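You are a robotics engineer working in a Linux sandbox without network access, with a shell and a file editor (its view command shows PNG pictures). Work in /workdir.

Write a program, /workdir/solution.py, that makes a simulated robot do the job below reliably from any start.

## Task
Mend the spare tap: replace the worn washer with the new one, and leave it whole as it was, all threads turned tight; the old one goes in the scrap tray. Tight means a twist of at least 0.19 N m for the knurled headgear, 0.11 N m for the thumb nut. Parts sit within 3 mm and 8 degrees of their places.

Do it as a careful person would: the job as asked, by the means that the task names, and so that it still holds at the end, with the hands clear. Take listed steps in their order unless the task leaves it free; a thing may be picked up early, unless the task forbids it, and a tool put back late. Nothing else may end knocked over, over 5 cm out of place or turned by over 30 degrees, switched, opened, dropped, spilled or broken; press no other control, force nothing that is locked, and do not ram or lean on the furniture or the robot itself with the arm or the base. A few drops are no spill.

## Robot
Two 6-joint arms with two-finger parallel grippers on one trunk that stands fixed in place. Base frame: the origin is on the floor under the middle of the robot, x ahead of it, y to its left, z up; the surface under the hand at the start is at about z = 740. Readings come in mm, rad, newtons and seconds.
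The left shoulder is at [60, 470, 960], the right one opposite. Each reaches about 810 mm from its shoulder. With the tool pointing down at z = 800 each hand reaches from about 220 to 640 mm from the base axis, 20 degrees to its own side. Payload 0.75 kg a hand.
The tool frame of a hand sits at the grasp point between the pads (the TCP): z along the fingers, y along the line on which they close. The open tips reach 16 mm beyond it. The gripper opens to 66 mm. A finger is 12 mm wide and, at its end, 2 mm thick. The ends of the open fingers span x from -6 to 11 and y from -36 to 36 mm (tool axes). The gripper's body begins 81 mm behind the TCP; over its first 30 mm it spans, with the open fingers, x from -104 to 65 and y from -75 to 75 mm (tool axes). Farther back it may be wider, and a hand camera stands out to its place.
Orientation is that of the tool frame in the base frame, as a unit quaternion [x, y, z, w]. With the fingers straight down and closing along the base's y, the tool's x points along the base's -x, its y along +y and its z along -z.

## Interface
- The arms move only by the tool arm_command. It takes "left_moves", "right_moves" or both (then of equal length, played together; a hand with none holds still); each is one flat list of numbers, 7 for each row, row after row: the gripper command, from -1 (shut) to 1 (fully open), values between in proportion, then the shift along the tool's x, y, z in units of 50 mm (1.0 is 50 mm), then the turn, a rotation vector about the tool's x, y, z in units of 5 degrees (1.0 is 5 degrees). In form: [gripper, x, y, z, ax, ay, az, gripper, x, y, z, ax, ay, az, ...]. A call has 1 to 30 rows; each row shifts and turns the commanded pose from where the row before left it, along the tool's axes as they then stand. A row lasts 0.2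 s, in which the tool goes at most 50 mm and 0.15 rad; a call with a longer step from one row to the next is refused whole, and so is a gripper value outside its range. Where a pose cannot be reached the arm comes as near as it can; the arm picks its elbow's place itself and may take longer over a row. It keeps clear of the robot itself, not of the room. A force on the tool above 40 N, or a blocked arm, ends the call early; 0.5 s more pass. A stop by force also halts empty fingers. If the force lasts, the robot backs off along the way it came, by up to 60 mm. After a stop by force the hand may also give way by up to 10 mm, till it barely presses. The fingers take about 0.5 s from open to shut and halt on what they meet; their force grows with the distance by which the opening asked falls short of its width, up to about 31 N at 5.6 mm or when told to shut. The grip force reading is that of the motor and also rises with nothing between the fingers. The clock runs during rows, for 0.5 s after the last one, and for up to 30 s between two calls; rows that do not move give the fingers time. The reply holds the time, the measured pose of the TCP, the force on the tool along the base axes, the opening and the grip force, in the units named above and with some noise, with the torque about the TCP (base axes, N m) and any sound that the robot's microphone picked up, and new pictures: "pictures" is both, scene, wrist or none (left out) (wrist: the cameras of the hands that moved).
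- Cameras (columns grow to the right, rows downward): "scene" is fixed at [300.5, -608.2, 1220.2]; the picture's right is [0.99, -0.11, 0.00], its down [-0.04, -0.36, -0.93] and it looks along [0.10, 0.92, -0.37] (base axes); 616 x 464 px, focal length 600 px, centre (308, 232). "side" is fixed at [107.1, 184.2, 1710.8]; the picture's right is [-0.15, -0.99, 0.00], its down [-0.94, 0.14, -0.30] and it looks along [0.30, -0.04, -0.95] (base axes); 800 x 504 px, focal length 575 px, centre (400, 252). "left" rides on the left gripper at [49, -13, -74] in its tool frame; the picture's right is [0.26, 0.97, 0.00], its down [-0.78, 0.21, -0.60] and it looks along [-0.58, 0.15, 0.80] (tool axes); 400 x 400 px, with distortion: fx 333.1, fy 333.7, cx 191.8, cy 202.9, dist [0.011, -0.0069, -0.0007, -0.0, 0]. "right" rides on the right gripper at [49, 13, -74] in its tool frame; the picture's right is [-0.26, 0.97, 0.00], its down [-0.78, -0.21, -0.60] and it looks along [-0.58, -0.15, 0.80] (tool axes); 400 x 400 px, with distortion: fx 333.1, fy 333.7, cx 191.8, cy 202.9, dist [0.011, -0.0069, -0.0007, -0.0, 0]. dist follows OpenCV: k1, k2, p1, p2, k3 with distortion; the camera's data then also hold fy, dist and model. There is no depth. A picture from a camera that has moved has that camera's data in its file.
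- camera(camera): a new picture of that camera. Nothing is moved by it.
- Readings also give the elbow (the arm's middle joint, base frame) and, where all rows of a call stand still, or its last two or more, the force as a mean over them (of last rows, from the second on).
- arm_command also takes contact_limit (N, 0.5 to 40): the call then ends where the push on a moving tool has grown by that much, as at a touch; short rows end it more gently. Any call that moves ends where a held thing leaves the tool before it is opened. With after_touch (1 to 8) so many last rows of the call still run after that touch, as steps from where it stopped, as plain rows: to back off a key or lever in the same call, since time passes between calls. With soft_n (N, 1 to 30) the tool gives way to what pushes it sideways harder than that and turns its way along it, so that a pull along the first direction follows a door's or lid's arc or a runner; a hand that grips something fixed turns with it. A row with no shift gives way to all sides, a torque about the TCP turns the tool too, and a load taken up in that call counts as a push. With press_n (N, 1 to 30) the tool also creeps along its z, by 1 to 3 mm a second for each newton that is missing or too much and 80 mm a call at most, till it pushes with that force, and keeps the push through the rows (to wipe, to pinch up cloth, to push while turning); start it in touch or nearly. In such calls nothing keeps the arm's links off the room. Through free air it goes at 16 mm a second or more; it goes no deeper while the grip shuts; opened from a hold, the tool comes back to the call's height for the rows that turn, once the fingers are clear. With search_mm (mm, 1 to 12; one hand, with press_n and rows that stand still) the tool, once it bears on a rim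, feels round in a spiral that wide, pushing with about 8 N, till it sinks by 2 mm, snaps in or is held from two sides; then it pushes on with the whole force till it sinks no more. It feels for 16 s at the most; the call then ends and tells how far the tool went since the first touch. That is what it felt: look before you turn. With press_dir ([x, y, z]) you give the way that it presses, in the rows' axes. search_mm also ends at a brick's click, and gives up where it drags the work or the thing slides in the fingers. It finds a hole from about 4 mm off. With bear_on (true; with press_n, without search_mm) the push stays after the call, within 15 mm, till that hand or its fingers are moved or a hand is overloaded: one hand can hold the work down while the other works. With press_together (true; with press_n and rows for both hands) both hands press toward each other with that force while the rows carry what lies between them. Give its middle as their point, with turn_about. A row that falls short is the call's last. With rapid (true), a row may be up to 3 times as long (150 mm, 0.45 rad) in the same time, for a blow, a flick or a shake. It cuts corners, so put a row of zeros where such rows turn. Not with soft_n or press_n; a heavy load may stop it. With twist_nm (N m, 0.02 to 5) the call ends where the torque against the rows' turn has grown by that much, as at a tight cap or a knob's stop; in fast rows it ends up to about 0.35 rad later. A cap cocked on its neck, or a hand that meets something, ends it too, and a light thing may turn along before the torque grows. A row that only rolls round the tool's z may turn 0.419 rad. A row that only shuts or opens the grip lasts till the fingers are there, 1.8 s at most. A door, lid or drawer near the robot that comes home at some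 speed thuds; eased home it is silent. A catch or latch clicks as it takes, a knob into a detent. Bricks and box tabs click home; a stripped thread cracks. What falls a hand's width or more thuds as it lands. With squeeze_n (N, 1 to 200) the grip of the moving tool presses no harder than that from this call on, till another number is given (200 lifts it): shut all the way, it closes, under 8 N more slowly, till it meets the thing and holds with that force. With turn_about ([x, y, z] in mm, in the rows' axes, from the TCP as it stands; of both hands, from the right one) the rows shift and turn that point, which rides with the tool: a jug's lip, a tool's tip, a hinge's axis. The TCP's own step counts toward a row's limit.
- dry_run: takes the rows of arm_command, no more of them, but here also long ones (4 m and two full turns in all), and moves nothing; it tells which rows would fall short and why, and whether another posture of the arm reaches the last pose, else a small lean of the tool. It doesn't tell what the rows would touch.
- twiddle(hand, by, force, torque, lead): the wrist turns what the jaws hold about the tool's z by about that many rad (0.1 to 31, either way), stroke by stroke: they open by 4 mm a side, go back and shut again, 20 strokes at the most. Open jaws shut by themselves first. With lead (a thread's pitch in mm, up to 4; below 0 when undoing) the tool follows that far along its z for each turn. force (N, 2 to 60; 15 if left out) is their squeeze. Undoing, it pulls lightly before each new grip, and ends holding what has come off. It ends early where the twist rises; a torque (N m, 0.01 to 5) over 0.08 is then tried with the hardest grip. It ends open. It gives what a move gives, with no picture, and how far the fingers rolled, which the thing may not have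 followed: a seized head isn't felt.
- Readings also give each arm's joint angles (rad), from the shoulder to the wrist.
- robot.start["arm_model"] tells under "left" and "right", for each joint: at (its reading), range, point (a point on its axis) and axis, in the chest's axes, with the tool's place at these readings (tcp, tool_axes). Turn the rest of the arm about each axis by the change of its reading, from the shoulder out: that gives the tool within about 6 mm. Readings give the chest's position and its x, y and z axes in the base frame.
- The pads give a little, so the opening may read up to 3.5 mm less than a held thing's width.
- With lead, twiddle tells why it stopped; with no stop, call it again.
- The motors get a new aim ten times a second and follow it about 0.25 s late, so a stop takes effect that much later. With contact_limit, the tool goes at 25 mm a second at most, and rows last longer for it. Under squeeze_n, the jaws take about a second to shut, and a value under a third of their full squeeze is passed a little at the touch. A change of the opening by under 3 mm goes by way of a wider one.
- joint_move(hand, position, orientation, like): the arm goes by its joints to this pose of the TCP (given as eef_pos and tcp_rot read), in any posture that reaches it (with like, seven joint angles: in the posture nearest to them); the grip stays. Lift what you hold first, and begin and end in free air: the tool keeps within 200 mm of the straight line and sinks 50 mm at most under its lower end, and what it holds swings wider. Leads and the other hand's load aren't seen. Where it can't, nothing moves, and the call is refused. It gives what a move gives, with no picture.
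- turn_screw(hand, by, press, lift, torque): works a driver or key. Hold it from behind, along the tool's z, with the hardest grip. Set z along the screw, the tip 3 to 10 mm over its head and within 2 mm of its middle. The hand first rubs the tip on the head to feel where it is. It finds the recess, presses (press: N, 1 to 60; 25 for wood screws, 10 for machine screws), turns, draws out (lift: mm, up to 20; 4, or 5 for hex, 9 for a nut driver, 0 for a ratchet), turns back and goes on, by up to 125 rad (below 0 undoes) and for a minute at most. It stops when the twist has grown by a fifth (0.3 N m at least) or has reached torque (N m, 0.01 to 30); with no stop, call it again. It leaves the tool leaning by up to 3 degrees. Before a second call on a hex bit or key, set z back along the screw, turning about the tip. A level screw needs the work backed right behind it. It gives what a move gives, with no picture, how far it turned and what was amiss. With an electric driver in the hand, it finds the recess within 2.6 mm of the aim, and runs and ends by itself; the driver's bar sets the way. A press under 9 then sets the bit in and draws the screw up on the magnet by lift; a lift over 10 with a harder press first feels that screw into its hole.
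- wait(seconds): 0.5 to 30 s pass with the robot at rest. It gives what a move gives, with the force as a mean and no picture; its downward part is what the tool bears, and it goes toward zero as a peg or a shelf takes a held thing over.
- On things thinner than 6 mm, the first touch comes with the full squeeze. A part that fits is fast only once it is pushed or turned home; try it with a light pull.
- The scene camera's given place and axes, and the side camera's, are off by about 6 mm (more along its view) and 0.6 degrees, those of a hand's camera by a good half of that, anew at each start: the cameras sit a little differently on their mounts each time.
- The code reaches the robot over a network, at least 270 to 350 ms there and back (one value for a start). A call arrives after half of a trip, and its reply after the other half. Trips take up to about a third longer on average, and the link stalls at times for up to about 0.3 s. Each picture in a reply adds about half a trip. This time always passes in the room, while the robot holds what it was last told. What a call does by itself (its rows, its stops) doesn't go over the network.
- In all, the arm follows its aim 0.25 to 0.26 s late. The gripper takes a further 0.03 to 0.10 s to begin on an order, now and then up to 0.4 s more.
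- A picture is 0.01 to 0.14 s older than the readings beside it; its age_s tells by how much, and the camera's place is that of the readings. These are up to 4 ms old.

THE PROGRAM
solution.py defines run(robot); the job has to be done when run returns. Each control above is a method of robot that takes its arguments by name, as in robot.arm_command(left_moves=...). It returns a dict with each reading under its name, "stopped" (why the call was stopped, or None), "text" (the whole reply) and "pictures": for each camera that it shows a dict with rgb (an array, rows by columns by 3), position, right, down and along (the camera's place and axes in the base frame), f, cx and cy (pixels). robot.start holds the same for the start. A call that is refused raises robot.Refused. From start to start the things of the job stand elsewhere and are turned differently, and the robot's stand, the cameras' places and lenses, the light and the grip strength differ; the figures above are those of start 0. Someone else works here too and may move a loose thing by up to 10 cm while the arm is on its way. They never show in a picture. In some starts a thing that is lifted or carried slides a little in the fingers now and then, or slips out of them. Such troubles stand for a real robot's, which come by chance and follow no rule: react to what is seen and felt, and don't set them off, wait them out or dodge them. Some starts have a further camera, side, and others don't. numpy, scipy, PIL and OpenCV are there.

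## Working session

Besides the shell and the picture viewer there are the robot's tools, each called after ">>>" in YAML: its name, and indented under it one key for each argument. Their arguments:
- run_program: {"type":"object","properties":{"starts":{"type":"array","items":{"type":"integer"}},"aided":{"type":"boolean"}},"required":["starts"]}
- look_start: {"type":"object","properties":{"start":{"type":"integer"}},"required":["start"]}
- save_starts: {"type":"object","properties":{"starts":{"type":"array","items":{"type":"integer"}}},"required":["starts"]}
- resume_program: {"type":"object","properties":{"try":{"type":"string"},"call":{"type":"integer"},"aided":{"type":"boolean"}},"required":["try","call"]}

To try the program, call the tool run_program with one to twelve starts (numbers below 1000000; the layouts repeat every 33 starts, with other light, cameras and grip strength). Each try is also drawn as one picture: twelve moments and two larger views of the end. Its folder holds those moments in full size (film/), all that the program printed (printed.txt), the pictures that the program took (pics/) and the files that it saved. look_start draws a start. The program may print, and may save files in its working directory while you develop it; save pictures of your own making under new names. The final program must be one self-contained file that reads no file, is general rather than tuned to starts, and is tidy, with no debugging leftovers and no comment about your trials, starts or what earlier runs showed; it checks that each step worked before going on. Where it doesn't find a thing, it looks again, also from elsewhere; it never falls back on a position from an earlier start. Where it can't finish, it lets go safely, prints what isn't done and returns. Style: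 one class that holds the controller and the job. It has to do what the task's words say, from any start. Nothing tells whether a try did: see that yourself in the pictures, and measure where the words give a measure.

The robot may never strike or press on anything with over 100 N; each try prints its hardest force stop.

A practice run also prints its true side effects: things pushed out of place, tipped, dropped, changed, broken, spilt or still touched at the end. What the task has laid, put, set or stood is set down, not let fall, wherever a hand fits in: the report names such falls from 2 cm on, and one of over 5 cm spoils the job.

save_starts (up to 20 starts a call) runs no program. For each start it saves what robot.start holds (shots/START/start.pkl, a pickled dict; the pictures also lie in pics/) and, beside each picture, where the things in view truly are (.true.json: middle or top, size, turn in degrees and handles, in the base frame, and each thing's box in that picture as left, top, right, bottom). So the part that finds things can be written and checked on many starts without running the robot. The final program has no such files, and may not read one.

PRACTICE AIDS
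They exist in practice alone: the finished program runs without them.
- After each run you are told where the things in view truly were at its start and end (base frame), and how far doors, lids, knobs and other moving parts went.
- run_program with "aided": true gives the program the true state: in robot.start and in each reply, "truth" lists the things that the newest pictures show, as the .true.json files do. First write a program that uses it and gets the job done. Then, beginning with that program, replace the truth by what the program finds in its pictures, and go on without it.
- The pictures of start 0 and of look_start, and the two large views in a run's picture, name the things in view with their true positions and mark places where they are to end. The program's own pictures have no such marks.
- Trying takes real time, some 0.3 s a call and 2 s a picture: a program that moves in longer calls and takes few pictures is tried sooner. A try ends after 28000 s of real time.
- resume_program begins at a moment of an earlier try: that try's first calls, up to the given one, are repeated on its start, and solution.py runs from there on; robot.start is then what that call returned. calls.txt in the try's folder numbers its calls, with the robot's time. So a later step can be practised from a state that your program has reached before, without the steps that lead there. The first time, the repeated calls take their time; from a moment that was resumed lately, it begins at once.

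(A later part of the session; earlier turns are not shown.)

```bash
cd /workdir; mkdir -p tools tmp; cat > tools/summ.py <<'E'
import json,glob,pickle,os
for s in range(40):
    d=pickle.load(open(f'shots/{s}/start.pkl','rb'))
    th={}
    for f in glob.glob(f'shots/{s}/pics/*.true.json'):
        for t in json.load(open(f))['things']: th[t['name']]=t
    g=lambda n:(th[n].get('centre') or th[n].get('top'),th[n]['size'],th[n]['yaw']) if n in th else None
    print(s,list(d['pictures']),d['left_eef_pos'],d['right_eef_pos'], d['pictures']['scene']['position'])
    for n in th:
        if n not in('scrap',): print('     ',n,g(n))
E
python3 tools/summ.py | head -330
```

```text
0 ['scene', 'right', 'left', 'side'] [349.6, 313.1, 1079.2] [287.3, -5.8, 1031.4] [ 300.5 -608.2 1220.2]
      new washer ([319.0, 146.0, 759.0], [25.0, 25.0, 39.0], -176.0)
      bell cover ([436.0, 100.0, 838.0], [48.0, 48.0, 40.0], -90.0)
      cross handle ([436.0, 100.0, 870.0], [60.0, 60.0, 12.0], -90.0)
      thumb nut ([436.0, 100.0, 885.0], [23.0, 23.0, 16.0], -90.0)
      scrap tray ([491.0, 265.0, 753.0], [120.0, 85.0, 26.0], -88.0)
      red tin ([391.0, -235.0, 763.0], [143.0, 111.0, 46.0], 0.0)
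1 ['scene', 'right', 'left', 'side'] [329.1, 258.4, 1073.0] [285.6, -31.9, 1070.2] [  89.5  817.3 1139.5]
      new washer ([454.0, 12.0, 759.0], [25.0, 25.0, 39.0], 89.0)
      bell cover ([336.0, 100.0, 838.0], [48.0, 48.0, 40.0], -90.0)
      cross handle ([336.0, 100.0, 870.0], [60.0, 60.0, 12.0], -90.0)
      thumb nut ([336.0, 100.0, 885.0], [23.0, 23.0, 16.0], -90.0)
      scrap tray ([391.0, 265.0, 753.0], [120.0, 85.0, 26.0], -88.0)
      red tin ([291.0, -235.0, 763.0], [143.0, 111.0, 46.0], 0.0)
      yellow tin ([471.0, -235.0, 763.0], [143.0, 111.0, 46.0], 0.0)
      tap leaflet ([633.0, 81.0, 873.0], [420.0, 193.0, 265.0], -101.0)
2 ['scene', 'right', 'left', 'side'] [388.3, 328.0, 1054.2] [287.7, 16.7, 1034.3] [  83.1 -656.7 1201.3]
      new washer ([243.0, 176.0, 759.0], [25.0, 25.0, 39.0], 13.0)
      bell cover ([336.0, 100.0, 838.0], [48.0, 48.0, 40.0], -90.0)
      cross handle ([336.0, 100.0, 870.0], [60.0, 60.0, 12.0], -90.0)
      thumb nut ([336.0, 100.0, 885.0], [23.0, 23.0, 16.0], -90.0)
      scrap tray ([391.0, 265.0, 753.0], [120.0, 85.0, 26.0], -88.0)
      red tin ([291.0, -235.0, 763.0], [143.0, 111.0, 46.0], 0.0)
      yellow tin ([471.0, -235.0, 763.0], [143.0, 111.0, 46.0], 0.0)
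      tap leaflet ([671.0, 48.0, 873.0], [420.0, 193.0, 265.0], -89.0)
3 ['scene', 'right', 'left', 'side'] [332.9, 253.8, 1110.9] [287.3, -18.0, 1069.6] [ 118.2  871.  1234.4]
      new washer ([255.0, -15.0, 759.0], [25.0, 25.0, 39.0], -128.0)
      bell cover ([336.0, 100.0, 838.0], [48.0, 48.0, 40.0], -90.0)
      cross handle ([336.0, 100.0, 870.0], [60.0, 60.0, 12.0], -90.0)
      thumb nut ([336.0, 100.0, 885.0], [23.0, 23.0, 16.0], -90.0)
      scrap tray ([391.0, 265.0, 753.0], [120.0, 85.0, 26.0], -88.0)
      red tin ([291.0, -235.0, 763.0], [143.0, 111.0, 46.0], 0.0)
      yellow tin ([471.0, -235.0, 763.0], [143.0, 111.0, 46.0], 0.0)
4 ['scene', 'right', 'left', 'side'] [348.8, 386.8, 1067.1] [286.9, 9.8, 1030.6] [ -70.9 1153.7 1321.2]
      new washer ([339.0, 35.0, 759.0], [25.0, 25.0, 39.0], 17.0)
      bell cover ([386.0, 150.0, 838.0], [48.0, 48.0, 40.0], -90.0)
      cross handle ([386.0, 150.0, 870.0], [60.0, 60.0, 12.0], -90.0)
      thumb nut ([386.0, 150.0, 885.0], [23.0, 23.0, 16.0], -90.0)
      red tin ([341.0, -185.0, 763.0], [143.0, 111.0, 46.0], 0.0)
      scrap tray ([441.0, 315.0, 753.0], [120.0, 85.0, 26.0], -88.0)
      yellow tin ([521.0, -185.0, 763.0], [143.0, 111.0, 46.0], 0.0)
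      tap leaflet ([645.0, 119.0, 873.0], [420.0, 193.0, 265.0], -99.0)
      rice rack ([381.0, -325.0, 755.0], [99.0, 99.0, 31.0], -90.0)
5 ['scene', 'right', 'left', 'side'] [329.4, 259.0, 1103.8] [347.1, -59.7, 1031.4] [-115.3 -450.9 1222.4]
      new washer ([506.0, 80.0, 759.0], [25.0, 25.0, 39.0], 0.0)
      bell cover ([336.0, 100.0, 838.0], [48.0, 48.0, 40.0], -90.0)
      cross handle ([336.0, 100.0, 870.0], [60.0, 60.0, 12.0], -90.0)
      thumb nut ([336.0, 100.0, 885.0], [23.0, 23.0, 16.0], -90.0)
      red tin ([291.0, -235.0, 763.0], [143.0, 111.0, 46.0], 0.0)
      yellow tin ([471.0, -235.0, 763.0], [143.0, 111.0, 46.0], 0.0)
      scrap tray ([391.0, 265.0, 753.0], [120.0, 85.0, 26.0], -88.0)
      tap leaflet ([658.0, 104.0, 873.0], [420.0, 193.0, 265.0], -84.0)
      rice rack ([331.0, -375.0, 755.0], [99.0, 99.0, 31.0], -90.0)
6 ['scene', 'right', 'left', 'side'] [348.8, 231.5, 1055.0] [343.6, -76.1, 1031.3] [ 178.3  880.3 1196.4]
      new washer ([324.0, 78.0, 759.0], [25.0, 25.0, 39.0], 50.0)
      bell cover ([436.0, 100.0, 838.0], [48.0, 48.0, 40.0], -90.0)
      cross handle ([436.0, 100.0, 870.0], [60.0, 60.0, 12.0], -90.0)
      thumb nut ([436.0, 100.0, 885.0], [23.0, 23.0, 16.0], -90.0)
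      red tin ([391.0, -235.0, 763.0], [143.0, 111.0, 46.0], 0.0)
      scrap tray ([491.0, 265.0, 753.0], [120.0, 85.0, 26.0], -88.0)
      yellow tin ([571.0, -235.0, 763.0], [143.0, 111.0, 46.0], 0.0)
      rice rack ([431.0, -375.0, 755.0], [99.0, 99.0, 31.0], -90.0)
7 ['scene', 'right', 'left', 'side'] [422.2, 318.3, 1033.4] [287.4, -11.4, 1031.3] [-185.7 -480.2 1264.3]
      new washer ([242.0, -41.0, 759.0], [25.0, 25.0, 39.0], -148.0)
      bell cover ([336.0, 100.0, 838.0], [48.0, 48.0, 40.0], -90.0)
      cross handle ([336.0, 100.0, 870.0], [60.0, 60.0, 12.0], -90.0)
      thumb nut ([336.0, 100.0, 885.0], [23.0, 23.0, 16.0], -90.0)
      scrap tray ([391.0, 265.0, 753.0], [120.0, 85.0, 26.0], -88.0)
      red tin ([291.0, -235.0, 763.0], [143.0, 111.0, 46.0], 0.0)
      tap leaflet ([622.0, 75.0, 873.0], [420.0, 193.0, 265.0], -82.0)
      yellow tin ([471.0, -235.0, 763.0], [143.0, 111.0, 46.0], 0.0)
8 ['scene', 'right', 'left', 'side'] [355.7, 270.9, 1084.3] [285.1, -40.7, 1068.1] [-137.7 -479.2 1138.2]
      new washer ([289.0, -33.0, 759.0], [25.0, 25.0, 39.0], -42.0)
      bell cover ([336.0, 100.0, 838.0], [48.0, 48.0, 40.0], -90.0)
      cross handle ([336.0, 100.0, 870.0], [60.0, 60.0, 12.0], -90.0)
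      thumb nut ([336.0, 100.0, 885.0], [23.0, 23.0, 16.0], -90.0)
      scrap tray ([391.0, 265.0, 753.0], [120.0, 85.0, 26.0], -88.0)
      red tin ([291.0, -235.0, 763.0], [143.0, 111.0, 46.0], 0.0)
      tap leaflet ([612.0, 85.0, 873.0], [420.0, 193.0, 265.0], -95.0)
      yellow tin ([471.0, -235.0, 763.0], [143.0, 111.0, 46.0], 0.0)
9 ['scene', 'right', 'left', 'side'] [339.3, 387.7, 1091.7] [287.0, -10.9, 1031.1] [  95.7  932.2 1185.5]
      new washer ([268.0, 58.0, 759.0], [25.0, 25.0, 39.0], 90.0)
      bell cover ([386.0, 150.0, 838.0], [48.0, 48.0, 40.0], -90.0)
      cross handle ([386.0, 150.0, 870.0], [60.0, 60.0, 12.0], -90.0)
      thumb nut ([386.0, 150.0, 885.0], [23.0, 23.0, 16.0], -90.0)
      red tin ([341.0, -185.0, 763.0], [143.0, 111.0, 46.0], 0.0)
      scrap tray ([441.0, 315.0, 753.0], [120.0, 85.0, 26.0], -88.0)
      yellow tin ([521.0, -185.0, 763.0], [143.0, 111.0, 46.0], 0.0)
      rice rack ([381.0, -325.0, 755.0], [99.0, 99.0, 31.0], -90.0)
10 ['scene', 'right', 'left', 'side'] [280.6, 216.6, 1126.1] [346.0, -65.5, 1031.2] [  94.   827.3 1134.3]
      new washer ([348.0, -4.0, 759.0], [25.0, 25.0, 39.0], -83.0)
      bell cover ([386.0, 100.0, 838.0], [48.0, 48.0, 40.0], -90.0)
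      cross handle ([386.0, 100.0, 870.0], [60.0, 60.0, 12.0], -90.0)
      thumb nut ([386.0, 100.0, 885.0], [23.0, 23.0, 16.0], -90.0)
      red tin ([341.0, -235.0, 763.0], [143.0, 111.0, 46.0], 0.0)
      yellow tin ([521.0, -235.0, 763.0], [143.0, 111.0, 46.0], 0.0)
      tap leaflet ([629.0, 121.0, 873.0], [420.0, 193.0, 265.0], -88.0)
      scrap tray ([441.0, 265.0, 753.0], [120.0, 85.0, 26.0], -88.0)
      rice rack ([381.0, -375.0, 755.0], [99.0, 99.0, 31.0], -90.0)
11 ['scene', 'right', 'left', 'side'] [300.1, 292.7, 1131.6] [348.3, -49.1, 1031.4] [ 146.3  858.1 1075.9]
      new washer ([401.0, 10.0, 759.0], [25.0, 25.0, 39.0], -33.0)
      bell cover ([336.0, 100.0, 838.0], [48.0, 48.0, 40.0], -90.0)
      cross handle ([336.0, 100.0, 870.0], [60.0, 60.0, 12.0], -90.0)
      thumb nut ([336.0, 100.0, 885.0], [23.0, 23.0, 16.0], -90.0)
      red tin ([291.0, -235.0, 763.0], [143.0, 111.0, 46.0], 0.0)
      yellow tin ([471.0, -235.0, 763.0], [143.0, 111.0, 46.0], 0.0)
      tap leaflet ([629.0, 86.0, 873.0], [420.0, 193.0, 265.0], -97.0)
      scrap tray ([391.0, 265.0, 753.0], [120.0, 85.0, 26.0], -88.0)
      rice rack ([331.0, -375.0, 755.0], [99.0, 99.0, 31.0], -90.0)
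12 ['scene', 'right', 'left', 'side'] [315.0, 276.1, 1121.4] [345.0, -69.7, 1031.6] [-229.1 -312.2 1138.5]
      new washer ([372.0, 136.0, 759.0], [25.0, 25.0, 39.0], 165.0)
      bell cover ([436.0, 100.0, 838.0], [48.0, 48.0, 40.0], -90.0)
      cross handle ([436.0, 100.0, 870.0], [60.0, 60.0, 12.0], -90.0)
      knurled headgear ([436.0, 100.0, 848.0], [38.0, 38.0, 76.0], -90.0)
      thumb nut ([436.0, 100.0, 885.0], [23.0, 23.0, 16.0], -90.0)
      red tin ([391.0, -235.0, 763.0], [143.0, 111.0, 46.0], 0.0)
      yellow tin ([571.0, -235.0, 763.0], [143.0, 111.0, 46.0], 0.0)
      scrap tray ([491.0, 265.0, 753.0], [120.0, 85.0, 26.0], -88.0)
      rice rack ([431.0, -375.0, 755.0], [99.0, 99.0, 31.0], -90.0)
      tap leaflet ([691.0, 118.0, 873.0], [420.0, 193.0, 265.0], -97.0)
13 ['scene', 'right', 'left', 'side'] [287.8, 206.7, 1121.1] [342.3, -83.6, 1031.8] [-139.  -493.  1216.8]
      new washer ([325.0, 65.0, 759.0], [25.0, 25.0, 39.0], -42.0)
      bell cover ([436.0, 100.0, 838.0], [48.0, 48.0, 40.0], -90.0)
      cross handle ([436.0, 100.0, 870.0], [60.0, 60.0, 12.0], -90.0)
      thumb nut ([436.0, 100.0, 885.0], [23.0, 23.0, 16.0], -90.0)
      red tin ([391.0, -235.0, 763.0], [143.0, 111.0, 46.0], 0.0)
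      yellow tin ([571.0, -235.0, 763.0], [143.0, 111.0, 46.0], 0.0)
      rice rack ([431.0, -375.0, 755.0], [99.0, 99.0, 31.0], -90.0)
      scrap tray ([491.0, 265.0, 753.0], [120.0, 85.0, 26.0], -88.0)
14 ['scene', 'right', 'left', 'side'] [442.1, 326.4, 1033.2] [287.3, -13.7, 1068.7] [  73.8 -942.6 1291.8]
      new washer ([316.0, 21.0, 759.0], [25.0, 25.0, 39.0], -55.0)
      bell cover ([436.0, 100.0, 838.0], [48.0, 48.0, 40.0], -90.0)
      cross handle ([436.0, 100.0, 870.0], [60.0, 60.0, 12.0], -90.0)
      thumb nut ([436.0, 100.0, 885.0], [23.0, 23.0, 16.0], -90.0)
      scrap tray ([491.0, 265.0, 753.0], [120.0, 85.0, 26.0], -88.0)
      red tin ([391.0, -235.0, 763.0], [143.0, 111.0, 46.0], 0.0)
      tap leaflet ([716.0, 110.0, 873.0], [420.0, 193.0, 265.0], -80.0)
15 ['scene', 'right', 'left', 'side'] [315.7, 275.4, 1160.3] [287.4, -19.6, 1058.4] [-194.1 -448.2 1169.4]
      new washer ([405.0, -63.0, 759.0], [25.0, 25.0, 39.0], -104.0)
      bell cover ([336.0, 100.0, 838.0], [48.0, 48.0, 40.0], -90.0)
      cross handle ([336.0, 100.0, 870.0], [60.0, 60.0, 12.0], -90.0)
      thumb nut ([336.0, 100.0, 885.0], [23.0, 23.0, 16.0], -90.0)
      red tin ([291.0, -235.0, 763.0], [143.0, 111.0, 46.0], 0.0)
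      yellow tin ([471.0, -235.0, 763.0], [143.0, 111.0, 46.0], 0.0)
      scrap tray ([391.0, 265.0, 753.0], [120.0, 85.0, 26.0], -88.0)
16 ['scene', 'right', 'left', 'side'] [409.1, 288.5, 1033.6] [350.1, -34.7, 1031.2] [-161.4 -436.4 1092.7]
      new washer ([477.0, -7.0, 759.0], [25.0, 25.0, 39.0], 34.0)
      bell cover ([336.0, 100.0, 838.0], [48.0, 48.0, 40.0], -90.0)
      cross handle ([336.0, 100.0, 870.0], [60.0, 60.0, 12.0], -90.0)
      knurled headgear ([336.0, 100.0, 848.0], [38.0, 38.0, 76.0], -90.0)
      thumb nut ([336.0, 100.0, 885.0], [23.0, 23.0, 16.0], -90.0)
      scrap tray ([391.0, 265.0, 753.0], [120.0, 85.0, 26.0], -88.0)
      tap leaflet ([619.0, 124.0, 873.0], [420.0, 193.0, 265.0], -90.0)
      red tin ([291.0, -235.0, 763.0], [143.0, 111.0, 46.0], 0.0)
      yellow tin ([471.0, -235.0, 763.0], [143.0, 111.0, 46.0], 0.0)
17 ['scene', 'right', 'left', 'side'] [326.5, 354.0, 1126.3] [350.2, -31.2, 1030.9] [ 224.1  947.3 1115.2]
      new washer ([233.0, 64.0, 759.0], [25.0, 25.0, 39.0], 62.0)
      bell cover ([336.0, 100.0, 838.0], [48.0, 48.0, 40.0], -90.0)
      cross handle ([336.0, 100.0, 870.0], [60.0, 60.0, 12.0], -90.0)
      thumb nut ([336.0, 100.0, 885.0], [23.0, 23.0, 16.0], -90.0)
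      red tin ([291.0, -235.0, 763.0], [143.0, 111.0, 46.0], 0.0)
      tap leaflet ([601.0, 130.0, 873.0], [420.0, 193.0, 265.0], -83.0)
      yellow tin ([471.0, -235.0, 763.0], [143.0, 111.0, 46.0], 0.0)
      scrap tray ([391.0, 265.0, 753.0], [120.0, 85.0, 26.0], -88.0)
18 ['scene', 'right', 'left', 'side'] [342.5, 240.5, 1034.0] [281.9, -62.6, 1057.2] [ -52.  -476.9 1234.8]
      new washer ([368.0, -89.0, 759.0], [25.0, 25.0, 39.0], -51.0)
      bell cover ([336.0, 100.0, 838.0], [48.0, 48.0, 40.0], -90.0)
      cross handle ([336.0, 100.0, 870.0], [60.0, 60.0, 12.0], -90.0)
      thumb nut ([336.0, 100.0, 885.0], [23.0, 23.0, 16.0], -90.0)
      scrap tray ([391.0, 265.0, 753.0], [120.0, 85.0, 26.0], -88.0)
      red tin ([291.0, -235.0, 763.0], [143.0, 111.0, 46.0], 0.0)
      tap leaflet ([619.0, 122.0, 873.0], [420.0, 193.0, 265.0], -87.0)
      yellow tin ([471.0, -235.0, 763.0], [143.0, 111.0, 46.0], 0.0)
      rice rack ([331.0, -375.0, 755.0], [99.0, 99.0, 31.0], -90.0)
19 ['scene', 'right', 'left', 'side'] [320.2, 269.5, 1078.2] [287.0, -23.2, 1055.1] [  43.3 1205.4 1213.7]
      new washer ([299.0, 225.0, 759.0], [25.0, 25.0, 39.0], -176.0)
      bell cover ([336.0, 100.0, 838.0], [48.0, 48.0, 40.0], -90.0)
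      cross handle ([336.0, 100.0, 870.0], [60.0, 60.0, 12.0], -90.0)
      thumb nut ([336.0, 100.0, 885.0], [23.0, 23.0, 16.0], -90.0)
      scrap tray ([391.0, 265.0, 753.0], [120.0, 85.0, 26.0], -88.0)
      red tin ([291.0, -235.0, 763.0], [143.0, 111.0, 46.0], 0.0)
      yellow tin ([471.0, -235.0, 763.0], [143.0, 111.0, 46.0], 0.0)
      tap leaflet ([665.0, 59.0, 873.0], [420.0, 193.0, 265.0], -92.0)
20 ['scene', 'right', 'left', 'side'] [268.6, 231.2, 1144.3] [284.9, -41.2, 1053.1] [-201.9 -376.6 1155.8]
      new washer ([358.0, -4.0, 759.0], [25.0, 25.0, 39.0], -90.0)
      bell cover ([336.0, 100.0, 838.0], [48.0, 48.0, 40.0], -90.0)
      cross handle ([336.0, 100.0, 870.0], [60.0, 60.0, 12.0], -90.0)
      knurled headgear ([336.0, 100.0, 848.0], [38.0, 38.0, 76.0], -90.0)
      thumb nut ([336.0, 100.0, 885.0], [23.0, 23.0, 16.0], -90.0)
      red tin ([291.0, -235.0, 763.0], [143.0, 111.0, 46.0], 0.0)
      tap leaflet ([603.0, 65.0, 873.0], [420.0, 193.0, 265.0], -99.0)
      yellow tin ([471.0, -235.0, 763.0], [143.0, 111.0, 46.0], 0.0)
      scrap tray ([391.0, 265.0, 753.0], [120.0, 85.0, 26.0], -88.0)
21 ['scene', 'right', 'left', 'side'] [353.9, 333.4, 1085.8] [351.2, -24.0, 1030.6] [-137.2 -433.8 1154.5]
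      new washer ([409.0, -33.0, 759.0], [25.0, 25.0, 39.0], 21.0)
      bell cover ([386.0, 100.0, 838.0], [48.0, 48.0, 40.0], -90.0)
      cross handle ([386.0, 100.0, 870.0], [60.0, 60.0, 12.0], -90.0)
      knurled headgear ([386.0, 100.0, 848.0], [38.0, 38.0, 76.0], -90.0)
      thumb nut ([386.0, 100.0, 885.0], [23.0, 23.0, 16.0], -90.0)
      red tin ([341.0, -235.0, 763.0], [143.0, 111.0, 46.0], 0.0)
      scrap tray ([441.0, 265.0, 753.0], [120.0, 85.0, 26.0], -88.0)
      tap leaflet ([662.0, 83.0, 873.0], [420.0, 193.0, 265.0], -86.0)
      yellow tin ([521.0, -235.0, 763.0], [143.0, 111.0, 46.0], 0.0)
22 ['scene', 'right', 'left', 'side'] [331.2, 256.8, 1109.1] [287.1, -21.3, 1071.9] [ 166.   851.3 1194.9]
      new washer ([324.0, -92.0, 759.0], [25.0, 25.0, 39.0], 77.0)
      bell cover ([386.0, 150.0, 838.0], [48.0, 48.0, 40.0], -90.0)
      cross handle ([386.0, 150.0, 870.0], [60.0, 60.0, 12.0], -90.0)
      thumb nut ([386.0, 150.0, 885.0], [23.0, 23.0, 16.0], -90.0)
      red tin ([341.0, -185.0, 763.0], [143.0, 111.0, 46.0], 0.0)
      scrap tray ([441.0, 315.0, 753.0], [120.0, 85.0, 26.0], -88.0)
      yellow tin ([521.0, -185.0, 763.0], [143.0, 111.0, 46.0], 0.0)
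23 ['scene', 'right', 'left', 'side'] [290.2, 372.6, 1131.8] [395.0, -470.0, 1034.6] [  -7.   783.9 1150.1]
      new washer ([329.0, 55.0, 759.0], [25.0, 25.0, 39.0], 132.0)
      bell cover ([336.0, 150.0, 838.0], [48.0, 48.0, 40.0], -90.0)
      cross handle ([336.0, 150.0, 870.0], [60.0, 60.0, 12.0], -90.0)
      thumb nut ([336.0, 150.0, 885.0], [23.0, 23.0, 16.0], -90.0)
      tiffin frame ([446.0, -400.0, 820.0], [130.0, 100.0, 161.0], -90.0)
      divider ([341.0, -491.0, 755.0], [76.0, 87.0, 31.0], -30.0)
      sauce cup ([511.0, -525.0, 754.0], [50.0, 49.0, 28.0], -90.0)
      long spoon ([234.0, -401.0, 757.0], [206.0, 33.0, 8.0], -90.0)
      rice rack ([331.0, -325.0, 755.0], [99.0, 99.0, 31.0], -90.0)
      spoon rest ([234.0, -398.0, 748.0], [120.0, 28.0, 16.0], -90.0)
      tiffin leaflet ([685.0, -400.0, 873.0], [420.0, 193.0, 265.0], -90.0)
      scrap tray ([391.0, 315.0, 753.0], [120.0, 85.0, 26.0], -88.0)
      yellow tin ([471.0, -185.0, 763.0], [143.0, 111.0, 46.0], 0.0)
      red tin ([291.0, -185.0, 763.0], [143.0, 111.0, 46.0], 0.0)
24 ['scene', 'right', 'left', 'side'] [271.3, 228.9, 1157.0] [348.5, -46.0, 1031.3] [ -82.4 -430.8 1250. ]
      new washer ([348.0, -13.0, 759.0], [25.0, 25.0, 39.0], 124.0)
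      bell cover ([336.0, 100.0, 838.0], [48.0, 48.0, 40.0], -90.0)
      cross handle ([336.0, 100.0, 870.0], [60.0, 60.0, 12.0], -90.0)
      thumb nut ([336.0, 100.0, 885.0], [23.0, 23.0, 16.0], -90.0)
      red tin ([291.0, -235.0, 763.0], [143.0, 111.0, 46.0], 0.0)
      yellow tin ([471.0, -235.0, 763.0], [143.0, 111.0, 46.0], 0.0)
      tap leaflet ([631.0, 124.0, 873.0], [420.0, 193.0, 265.0], -93.0)
      scrap tray ([391.0, 265.0, 753.0], [120.0, 85.0, 26.0], -88.0)
      rice rack ([331.0, -375.0, 755.0], [99.0, 99.0, 31.0], -90.0)
25 ['scene', 'right', 'left', 'side'] [356.5, 323.8, 1055.8] [284.9, -41.6, 1051.5] [-107.1 -444.5 1248.3]
      new washer ([446.0, -31.0, 759.0], [25.0, 25.0, 39.0], 81.0)
      bell cover ([336.0, 100.0, 838.0], [48.0, 48.0, 40.0], -90.0)
      cross handle ([336.0, 100.0, 870.0], [60.0, 60.0, 12.0], -90.0)
      thumb nut ([336.0, 100.0, 885.0], [23.0, 23.0, 16.0], -90.0)
      scrap tray ([391.0, 265.0, 753.0], [120.0, 85.0, 26.0], -88.0)
      red tin ([291.0, -235.0, 763.0], [143.0, 111.0, 46.0], 0.0)
      yellow tin ([471.0, -235.0, 763.0], [143.0, 111.0, 46.0], 0.0)
      tap leaflet ([623.0, 76.0, 873.0], [420.0, 193.0, 265.0], -92.0)
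26 ['scene', 'right', 'left', 'side'] [293.2, 417.7, 1127.6] [287.4, 7.9, 1031.2] [ 340.3 -579.8 1132. ]
      new washer ([243.0, 37.0, 759.0], [25.0, 25.0, 39.0], 97.0)
      bell cover ([336.0, 200.0, 838.0], [48.0, 48.0, 40.0], -90.0)
      cross handle ([336.0, 200.0, 870.0], [60.0, 60.0, 12.0], -90.0)
      thumb nut ([336.0, 200.0, 885.0], [23.0, 23.0, 16.0], -90.0)
      red tin ([291.0, -135.0, 763.0], [143.0, 111.0, 46.0], 0.0)
      yellow tin ([471.0, -135.0, 763.0], [143.0, 111.0, 46.0], 0.0)
      scrap tray ([391.0, 365.0, 753.0], [120.0, 85.0, 26.0], -88.0)
      rice rack ([331.0, -275.0, 755.0], [99.0, 99.0, 31.0], -90.0)
      tap leaflet ([625.0, 199.0, 873.0], [420.0, 193.0, 265.0], -77.0)
27 ['scene', 'right', 'left', 'side'] [374.8, 318.7, 1080.6] [352.4, -18.6, 1028.0] [  77.3  831.2 1093.2]
      new washer ([370.0, 232.0, 759.0], [25.0, 25.0, 39.0], 18.0)
      bell cover ([336.0, 100.0, 838.0], [48.0, 48.0, 40.0], -90.0)
      cross handle ([336.0, 100.0, 870.0], [60.0, 60.0, 12.0], -90.0)
      thumb nut ([336.0, 100.0, 885.0], [23.0, 23.0, 16.0], -90.0)
      scrap tray ([306.0, -60.0, 753.0], [120.0, 85.0, 26.0], 146.0)
      red tin ([291.0, -235.0, 763.0], [143.0, 111.0, 46.0], 0.0)
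      yellow tin ([471.0, -235.0, 763.0], [143.0, 111.0, 46.0], 0.0)
      tap leaflet ([636.0, 104.0, 873.0], [420.0, 193.0, 265.0], -102.0)
28 ['scene', 'right', 'left', 'side'] [298.7, 294.5, 1155.9] [284.4, -47.3, 1077.9] [-193.9 -862.5 1397.1]
      new washer ([234.0, -61.0, 759.0], [25.0, 25.0, 39.0], -117.0)
      bell cover ([336.0, 100.0, 838.0], [48.0, 48.0, 40.0], -90.0)
      cross handle ([336.0, 100.0, 870.0], [60.0, 60.0, 12.0], -90.0)
      thumb nut ([336.0, 100.0, 885.0], [23.0, 23.0, 16.0], -90.0)
      red tin ([291.0, -235.0, 763.0], [143.0, 111.0, 46.0], 0.0)
      scrap tray ([391.0, 265.0, 753.0], [120.0, 85.0, 26.0], -88.0)
      yellow tin ([471.0, -235.0, 763.0], [143.0, 111.0, 46.0], 0.0)
      tap leaflet ([628.0, 54.0, 873.0], [420.0, 193.0, 265.0], -93.0)
29 ['scene', 'right', 'left', 'side'] [361.9, 302.5, 1081.9] [347.5, -55.4, 1031.2] [-209.7 -366.8 1173.4]
      new washer ([416.0, -70.0, 759.0], [25.0, 25.0, 39.0], 84.0)
      bell cover ([336.0, 100.0, 838.0], [48.0, 48.0, 40.0], -90.0)
      cross handle ([336.0, 100.0, 870.0], [60.0, 60.0, 12.0], -90.0)
      thumb nut ([336.0, 100.0, 885.0], [23.0, 23.0, 16.0], -90.0)
      red tin ([291.0, -235.0, 763.0], [143.0, 111.0, 46.0], 0.0)
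      scrap tray ([391.0, 265.0, 753.0], [120.0, 85.0, 26.0], -88.0)
      yellow tin ([471.0, -235.0, 763.0], [143.0, 111.0, 46.0], 0.0)
      tap leaflet ([614.0, 103.0, 873.0], [420.0, 193.0, 265.0], -95.0)
      rice rack ([331.0, -375.0, 755.0], [99.0, 99.0, 31.0], -90.0)
30 ['scene', 'right', 'left', 'side'] [325.7, 262.6, 1062.1] [347.5, -55.7, 1031.5] [ 416.4 -657.6 1061.4]
      new washer ([404.0, -30.0, 759.0], [25.0, 25.0, 39.0], 134.0)
      bell cover ([436.0, 100.0, 838.0], [48.0, 48.0, 40.0], -90.0)
      cross handle ([436.0, 100.0, 870.0], [60.0, 60.0, 12.0], -90.0)
      thumb nut ([436.0, 100.0, 885.0], [23.0, 23.0, 16.0], -90.0)
      red tin ([391.0, -235.0, 763.0], [143.0, 111.0, 46.0], 0.0)
      scrap tray ([491.0, 265.0, 753.0], [120.0, 85.0, 26.0], -88.0)
      yellow tin ([571.0, -235.0, 763.0], [143.0, 111.0, 46.0], 0.0)
      rice rack ([431.0, -375.0, 755.0], [99.0, 99.0, 31.0], -90.0)
31 ['scene', 'right', 'left', 'side'] [363.3, 330.9, 1079.5] [345.4, -69.8, 1031.8] [-110.9 -478.6 1142.3]
      new washer ([422.0, -42.0, 759.0], [25.0, 25.0, 39.0], 52.0)
      bell cover ([336.0, 100.0, 838.0], [48.0, 48.0, 40.0], -90.0)
      cross handle ([336.0, 100.0, 870.0], [60.0, 60.0, 12.0], -90.0)
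      thumb nut ([336.0, 100.0, 885.0], [23.0, 23.0, 16.0], -90.0)
      red tin ([291.0, -235.0, 763.0], [143.0, 111.0, 46.0], 0.0)
      scrap tray ([391.0, 265.0, 753.0], [120.0, 85.0, 26.0], -88.0)
      yellow tin ([471.0, -235.0, 763.0], [143.0, 111.0, 46.0], 0.0)
      tap leaflet ([590.0, 105.0, 873.0], [420.0, 193.0, 265.0], -85.0)
      rice rack ([331.0, -375.0, 755.0], [99.0, 99.0, 31.0], -90.0)
32 ['scene', 'right', 'left', 'side'] [284.3, 211.9, 1118.8] [287.3, -10.1, 1031.3] [  78.8  777.8 1250.6]
      new washer ([305.0, -103.0, 759.0], [25.0, 25.0, 39.0], 114.0)
      bell cover ([336.0, 100.0, 838.0], [48.0, 48.0, 40.0], -90.0)
      cross handle ([336.0, 100.0, 870.0], [60.0, 60.0, 12.0], -90.0)
      thumb nut ([336.0, 100.0, 885.0], [23.0, 23.0, 16.0], -90.0)
      red tin ([291.0, -235.0, 763.0], [143.0, 111.0, 46.0], 0.0)
      scrap tray ([391.0, 265.0, 753.0], [120.0, 85.0, 26.0], -88.0)
      yellow tin ([471.0, -235.0, 763.0], [143.0, 111.0, 46.0], 0.0)
      tap leaflet ([632.0, 125.0, 873.0], [420.0, 193.0, 265.0], -83.0)
33 ['scene', 'right', 'left', 'side'] [346.3, 338.6, 1145.8] [349.3, -42.6, 1031.6] [ 218.3 -612.5 1223.1]
      new washer ([319.0, 146.0, 759.0], [25.0, 25.0, 39.0], -176.0)
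      bell cover ([436.0, 100.0, 838.0], [48.0, 48.0, 40.0], -90.0)
      cross handle ([436.0, 100.0, 870.0], [60.0, 60.0, 12.0], -90.0)
      thumb nut ([436.0, 100.0, 885.0], [23.0, 23.0, 16.0], -90.0)
      red tin ([391.0, -235.0, 763.0], [143.0, 111.0, 46.0], 0.0)
      yellow tin ([571.0, -235.0, 763.0], [143.0, 111.0, 46.0], 0.0)
      scrap tray ([491.0, 265.0, 753.0], [120.0, 85.0, 26.0], -88.0)
      rice rack ([431.0, -375.0, 755.0], [99.0, 99.0, 31.0], -90.0)
34 ['scene', 'right', 'left', 'side'] [412.9, 343.9, 1033.6] [347.3, -53.3, 1031.1] [ 234.5  868.2 1131.6]
      new washer ([454.0, 12.0, 759.0], [25.0, 25.0, 39.0], 89.0)
      bell cover ([336.0, 100.0, 838.0], [48.0, 48.0, 40.0], -90.0)
      cross handle ([336.0, 100.0, 870.0], [60.0, 60.0, 12.0], -90.0)
      thumb nut ([336.0, 100.0, 885.0], [23.0, 23.0, 16.0], -90.0)
      scrap tray ([391.0, 265.0, 753.0], [120.0, 85.0, 26.0], -88.0)
      red tin ([291.0, -235.0, 763.0], [143.0, 111.0, 46.0], 0.0)
      yellow tin ([471.0, -235.0, 763.0], [143.0, 111.0, 46.0], 0.0)
      tap leaflet ([633.0, 81.0, 873.0], [420.0, 193.0, 265.0], -101.0)
      rice rack ([331.0, -375.0, 755.0], [99.0, 99.0, 31.0], -90.0)Exception ignored on flushing sys.stdout:
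BrokenPipeError: [Errno 32] Broken pipe
```

```bash
cd /workdir; cat > tools/mont.py <<'E'
import sys
from PIL import Image, ImageDraw
def mont(files,out,cols,scale=1.0,labels=None):
    ims=[Image.open(f).convert('RGB') if isinstance(f,str) else f for f in files]
    ims=[i.resize((int(i.width*scale),int(i.height*scale)),Image.LANCZOS) for i in ims]
    w=max(i.width for i in ims);h=max(i.height for i in ims)
    rows=(len(ims)+cols-1)//cols
    M=Image.new('RGB',(w*cols,h*rows))
    for k,i in enumerate(ims):
        M.paste(i,((k%cols)*w,(k//cols)*h))
        if labels: ImageDraw.Draw(M).text(((k%cols)*w+3,(k//cols)*h+3),str(labels[k]),fill=(255,255,0))
    M.save(out)
if __name__=='__main__':
    out=sys.argv[1];cols=int(sys.argv[2]);sc=float(sys.argv[3]);fs=sys.argv[4:]
    mont(fs,out,cols,sc,[f.replace('/pics','')[-24:] for f in fs])
E
python3 tools/mont.py tmp/a.png 3 1 shots/{1,2,5,12,16,27}/pics/000_scene.png
python3 - <<'E'
from PIL import Image
im=Image.open('/workdir/shots/0/pics/000_side.png').crop((230,0,530,180)).resize((1500,900),Image.LANCZOS); im.save('/workdir/tmp/b.png')
E
ls shots/*/pics/000_side.png | wc -l
```

```text
40
```

View /workdir/tmp/a.png

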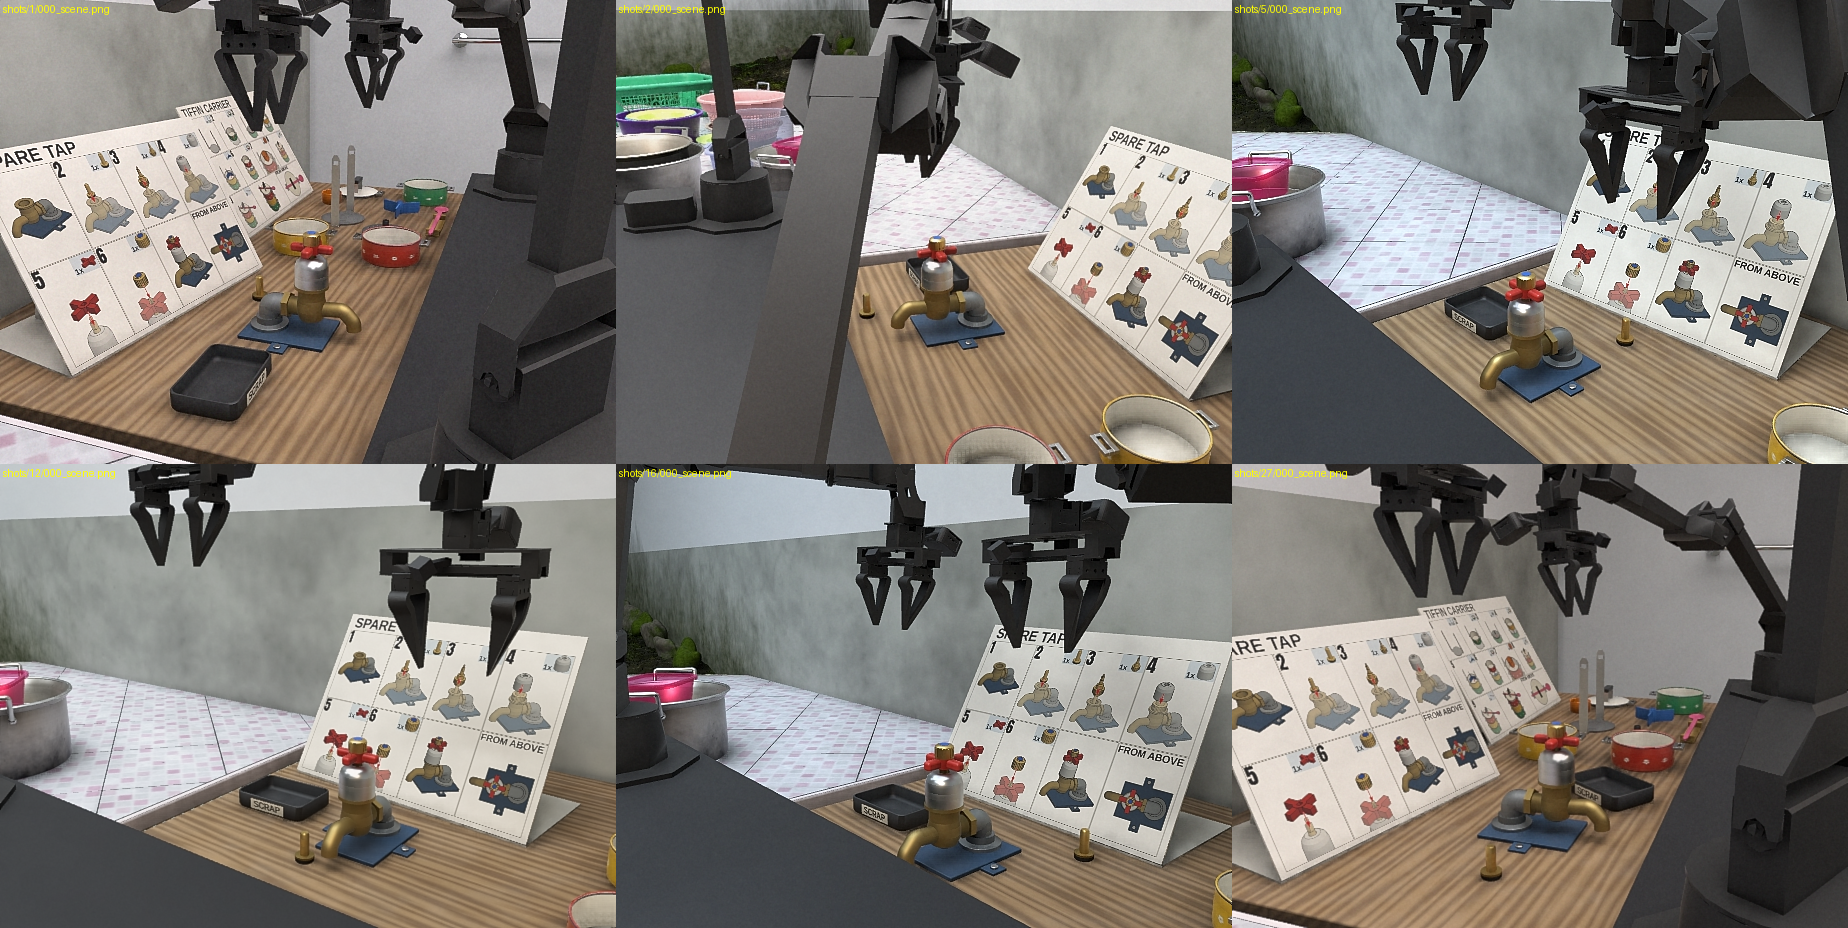

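View /workdir/tmp/b.png

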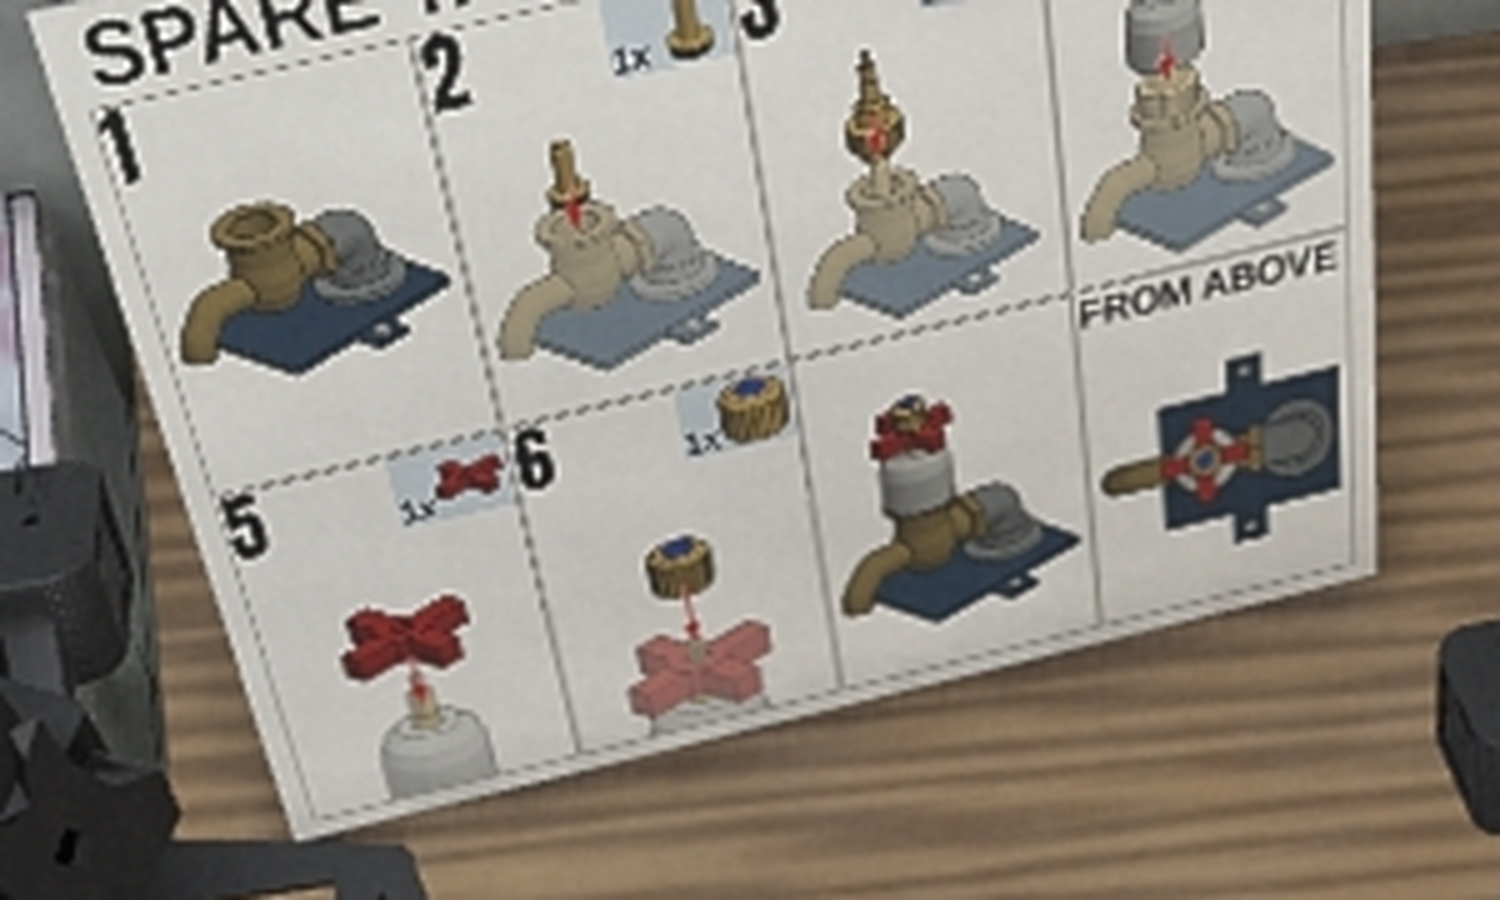

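```bash
cd /workdir; python3 tools/mont.py tmp/a.png 3 0.8 shots/{1,2,5,12,16,27,23,26,19}/pics/000_side.png
python3 tools/mont.py tmp/b.png 5 0.9 shots/{1,2,5,12,16,27,23,26,19,32}/pics/000_left.png shots/{1,2,5,12,16,27,23,26,19,32}/pics/000_right.png
python3 - <<'E'
import pickle
for s in range(40):
    d=pickle.load(open(f'shots/{s}/start.pkl','rb'))
    p=d['pictures']
    print(s,p['side']['position'],p['side']['f'],p['side']['rgb'].shape,p['scene']['f'],p['scene']['rgb'].shape,p['left']['f'],p['left']['cx'],p['left']['cy'],p['left']['rgb'].shape,p['right']['f'], d['chest position'])
E
```

```text
0 [ 107.1  184.2 1710.8] 575.0 (504, 800, 3) 600.1 (464, 616, 3) 333.1 191.8 202.9 (400, 400, 3) 333.1 [0.0, -0.1, 960.1]
1 [  54.3  437.2 1955.8] 692.4 (504, 800, 3) 597.0 (464, 616, 3) 333.1 191.8 202.9 (400, 400, 3) 333.1 [0.0, -0.1, 960.0]
2 [  89.2  306.2 1726.8] 576.8 (504, 800, 3) 586.6 (464, 616, 3) 333.1 191.8 202.9 (400, 400, 3) 333.1 [0.1, -0.0, 960.0]
3 [  75.8   15.1 1727.1] 552.3 (504, 800, 3) 637.4 (464, 616, 3) 333.1 191.8 202.9 (400, 400, 3) 333.1 [-0.0, 0.2, 960.1]
4 [ 172.4  258.2 1679.1] 692.4 (504, 800, 3) 637.4 (464, 616, 3) 333.1 191.8 202.9 (400, 400, 3) 333.1 [-0.1, -0.0, 959.9]
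5 [  56.2  146.9 1673.7] 674.7 (504, 800, 3) 637.4 (464, 616, 3) 333.1 191.8 202.9 (400, 400, 3) 333.1 [0.2, 0.1, 960.1]
6 [ 253.   -90.9 1755.3] 678.4 (504, 800, 3) 637.4 (464, 616, 3) 333.1 191.8 202.9 (400, 400, 3) 333.1 [0.1, 0.1, 960.0]
7 [ 241.3   42.4 1753.1] 565.6 (504, 800, 3) 637.4 (464, 616, 3) 333.1 191.8 202.9 (400, 400, 3) 333.1 [0.0, -0.0, 960.0]
8 [  62.   135.5 1675.4] 677.4 (504, 800, 3) 637.4 (464, 616, 3) 333.1 191.8 202.9 (400, 400, 3) 333.1 [-0.0, 0.0, 959.9]
9 [  76.    21.7 1703.6] 531.0 (504, 800, 3) 637.4 (464, 616, 3) 333.1 191.8 202.9 (400, 400, 3) 333.1 [0.0, 0.1, 960.0]
10 [  55.    92.6 1646.2] 692.4 (504, 800, 3) 616.3 (464, 616, 3) 333.1 191.8 202.9 (400, 400, 3) 333.1 [0.1, -0.1, 960.0]
11 [  91.1   84.2 1655.8] 662.5 (504, 800, 3) 621.8 (464, 616, 3) 333.1 191.8 202.9 (400, 400, 3) 333.1 [-0.1, 0.0, 959.9]
12 [ 202.4   52.7 1682.8] 651.5 (504, 800, 3) 637.4 (464, 616, 3) 333.1 191.8 202.9 (400, 400, 3) 333.1 [-0.0, -0.1, 960.0]
13 [ 214.6   37.9 1754.2] 458.2 (504, 800, 3) 637.4 (464, 616, 3) 333.1 191.8 202.9 (400, 400, 3) 333.1 [0.0, 0.0, 960.1]
14 [  70.2  144.8 2071.8] 692.4 (504, 800, 3) 637.4 (464, 616, 3) 333.1 191.8 202.9 (400, 400, 3) 333.1 [0.0, 0.0, 959.9]
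15 [ 181.   205.8 1738.3] 591.8 (504, 800, 3) 637.4 (464, 616, 3) 333.1 191.8 202.9 (400, 400, 3) 333.1 [-0.1, -0.0, 960.0]
16 [ 395.6   46.5 1684.2] 628.3 (504, 800, 3) 637.4 (464, 616, 3) 333.1 191.8 202.9 (400, 400, 3) 333.1 [-0.1, 0.1, 960.0]
17 [ -12.   184.  1698.3] 601.5 (504, 800, 3) 637.4 (464, 616, 3) 333.1 191.8 202.9 (400, 400, 3) 333.1 [0.0, 0.1, 960.0]
18 [  53.9  -31.3 1626.8] 597.7 (504, 800, 3) 637.4 (464, 616, 3) 333.1 191.8 202.9 (400, 400, 3) 333.1 [0.2, -0.0, 959.9]
19 [  60.5  108.2 1698.3] 632.3 (504, 800, 3) 637.4 (464, 616, 3) 333.1 191.8 202.9 (400, 400, 3) 333.1 [-0.1, 0.0, 960.0]
20 [ 144.5  108.8 1677.6] 668.3 (504, 800, 3) 637.4 (464, 616, 3) 333.1 191.8 202.9 (400, 400, 3) 333.1 [-0.2, 0.1, 960.0]
21 [  91.9  -27.  1653.7] 689.1 (504, 800, 3) 637.4 (464, 616, 3) 333.1 191.8 202.9 (400, 400, 3) 333.1 [-0.1, 0.1, 960.0]
22 [ 413.8   17.4 1703.7] 584.8 (504, 800, 3) 594.0 (464, 616, 3) 333.1 191.8 202.9 (400, 400, 3) 333.1 [-0.0, -0.2, 960.1]
23 [ 424.4   40.9 1837.1] 692.4 (504, 800, 3) 574.7 (464, 616, 3) 333.1 191.8 202.9 (400, 400, 3) 333.1 [-0.1, 0.1, 960.0]
24 [ 131.1  142.5 1686.6] 689.3 (504, 800, 3) 627.0 (464, 616, 3) 333.1 191.8 202.9 (400, 400, 3) 333.1 [-0.1, 0.1, 960.0]
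25 [ 285.3   52.1 1704.4] 692.4 (504, 800, 3) 637.4 (464, 616, 3) 333.1 191.8 202.9 (400, 400, 3) 333.1 [-0.0, 0.2, 960.1]
26 [ -10.9   54.9 1674.8] 555.0 (504, 800, 3) 536.1 (464, 616, 3) 333.1 191.8 202.9 (400, 400, 3) 333.1 [0.2, -0.0, 960.0]
27 [ 124.4  100.1 1701.3] 580.7 (504, 800, 3) 637.4 (464, 616, 3) 333.1 191.8 202.9 (400, 400, 3) 333.1 [0.0, -0.1, 960.2]
28 [ -30.   266.9 2072. ] 692.4 (504, 800, 3) 637.4 (464, 616, 3) 333.1 191.8 202.9 (400, 400, 3) 333.1 [-0.1, 0.1, 960.0]
29 [ 134.6  255.4 1652.1] 636.7 (504, 800, 3) 637.4 (464, 616, 3) 333.1 191.8 202.9 (400, 400, 3) 333.1 [-0.1, 0.2, 960.1]
30 [ 161.7   71.6 1684.1] 627.0 (504, 800, 3) 593.5 (464, 616, 3) 333.1 191.8 202.9 (400, 400, 3) 333.1 [0.0, 0.1, 959.9]
31 [  29.6  276.9 1636. ] 692.4 (504, 800, 3) 637.4 (464, 616, 3) 333.1 191.8 202.9 (400, 400, 3) 333.1 [-0.1, -0.1, 959.9]
32 [ 137.8   51.2 1701.4] 545.0 (504, 800, 3) 596.6 (464, 616, 3) 333.1 191.8 202.9 (400, 400, 3) 333.1 [0.1, 0.1, 960.0]
33 [ 217.    83.  1746.8] 513.5 (504, 800, 3) 637.4 (464, 616, 3) 333.1 191.8 202.9 (400, 400, 3) 333.1 [0.0, 0.1, 960.0]
34 [ 391.9  115.7 1684.3] 541.5 (504, 800, 3) 598.7 (464, 616, 3) 333.1 191.8 202.9 (400, 400, 3) 333.1 [-0.1, 0.1, 960.2]
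35 [ -52.   238.1 1724.5] 587.7 (504, 800, 3) 637.4 (464, 616, 3) 333.1 191.8 202.9 (400, 400, 3) 333.1 [0.0, -0.1, 960.1]
36 [ -47.6  122.2 1690.7] 623.5 (504, 800, 3) 637.4 (464, 616, 3) 333.1 191.8 202.9 (400, 400, 3) 333.1 [0.1, -0.0, 960.0]
37 [ 160.5  333.2 1681.1] 660.9 (504, 800, 3) 637.4 (464, 616, 3) 333.1 191.8 202.9 (400, 400, 3) 333.1 [-0.1, 0.0, 960.0]
38 [ -54.5   18.7 2000.6] 692.4 (504, 800, 3) 637.4 (464, 616, 3) 333.1 191.8 202.9 (400, 400, 3) 333.1 [0.0, -0.0, 959.8]
39 [ 133.6   -4.  1744.8] 579.4 (504, 800, 3) 637.4 (464, 616, 3) 333.1 191.8 202.9 (400, 400, 3) 333.1 [0.0, 0.0, 959.8]
```

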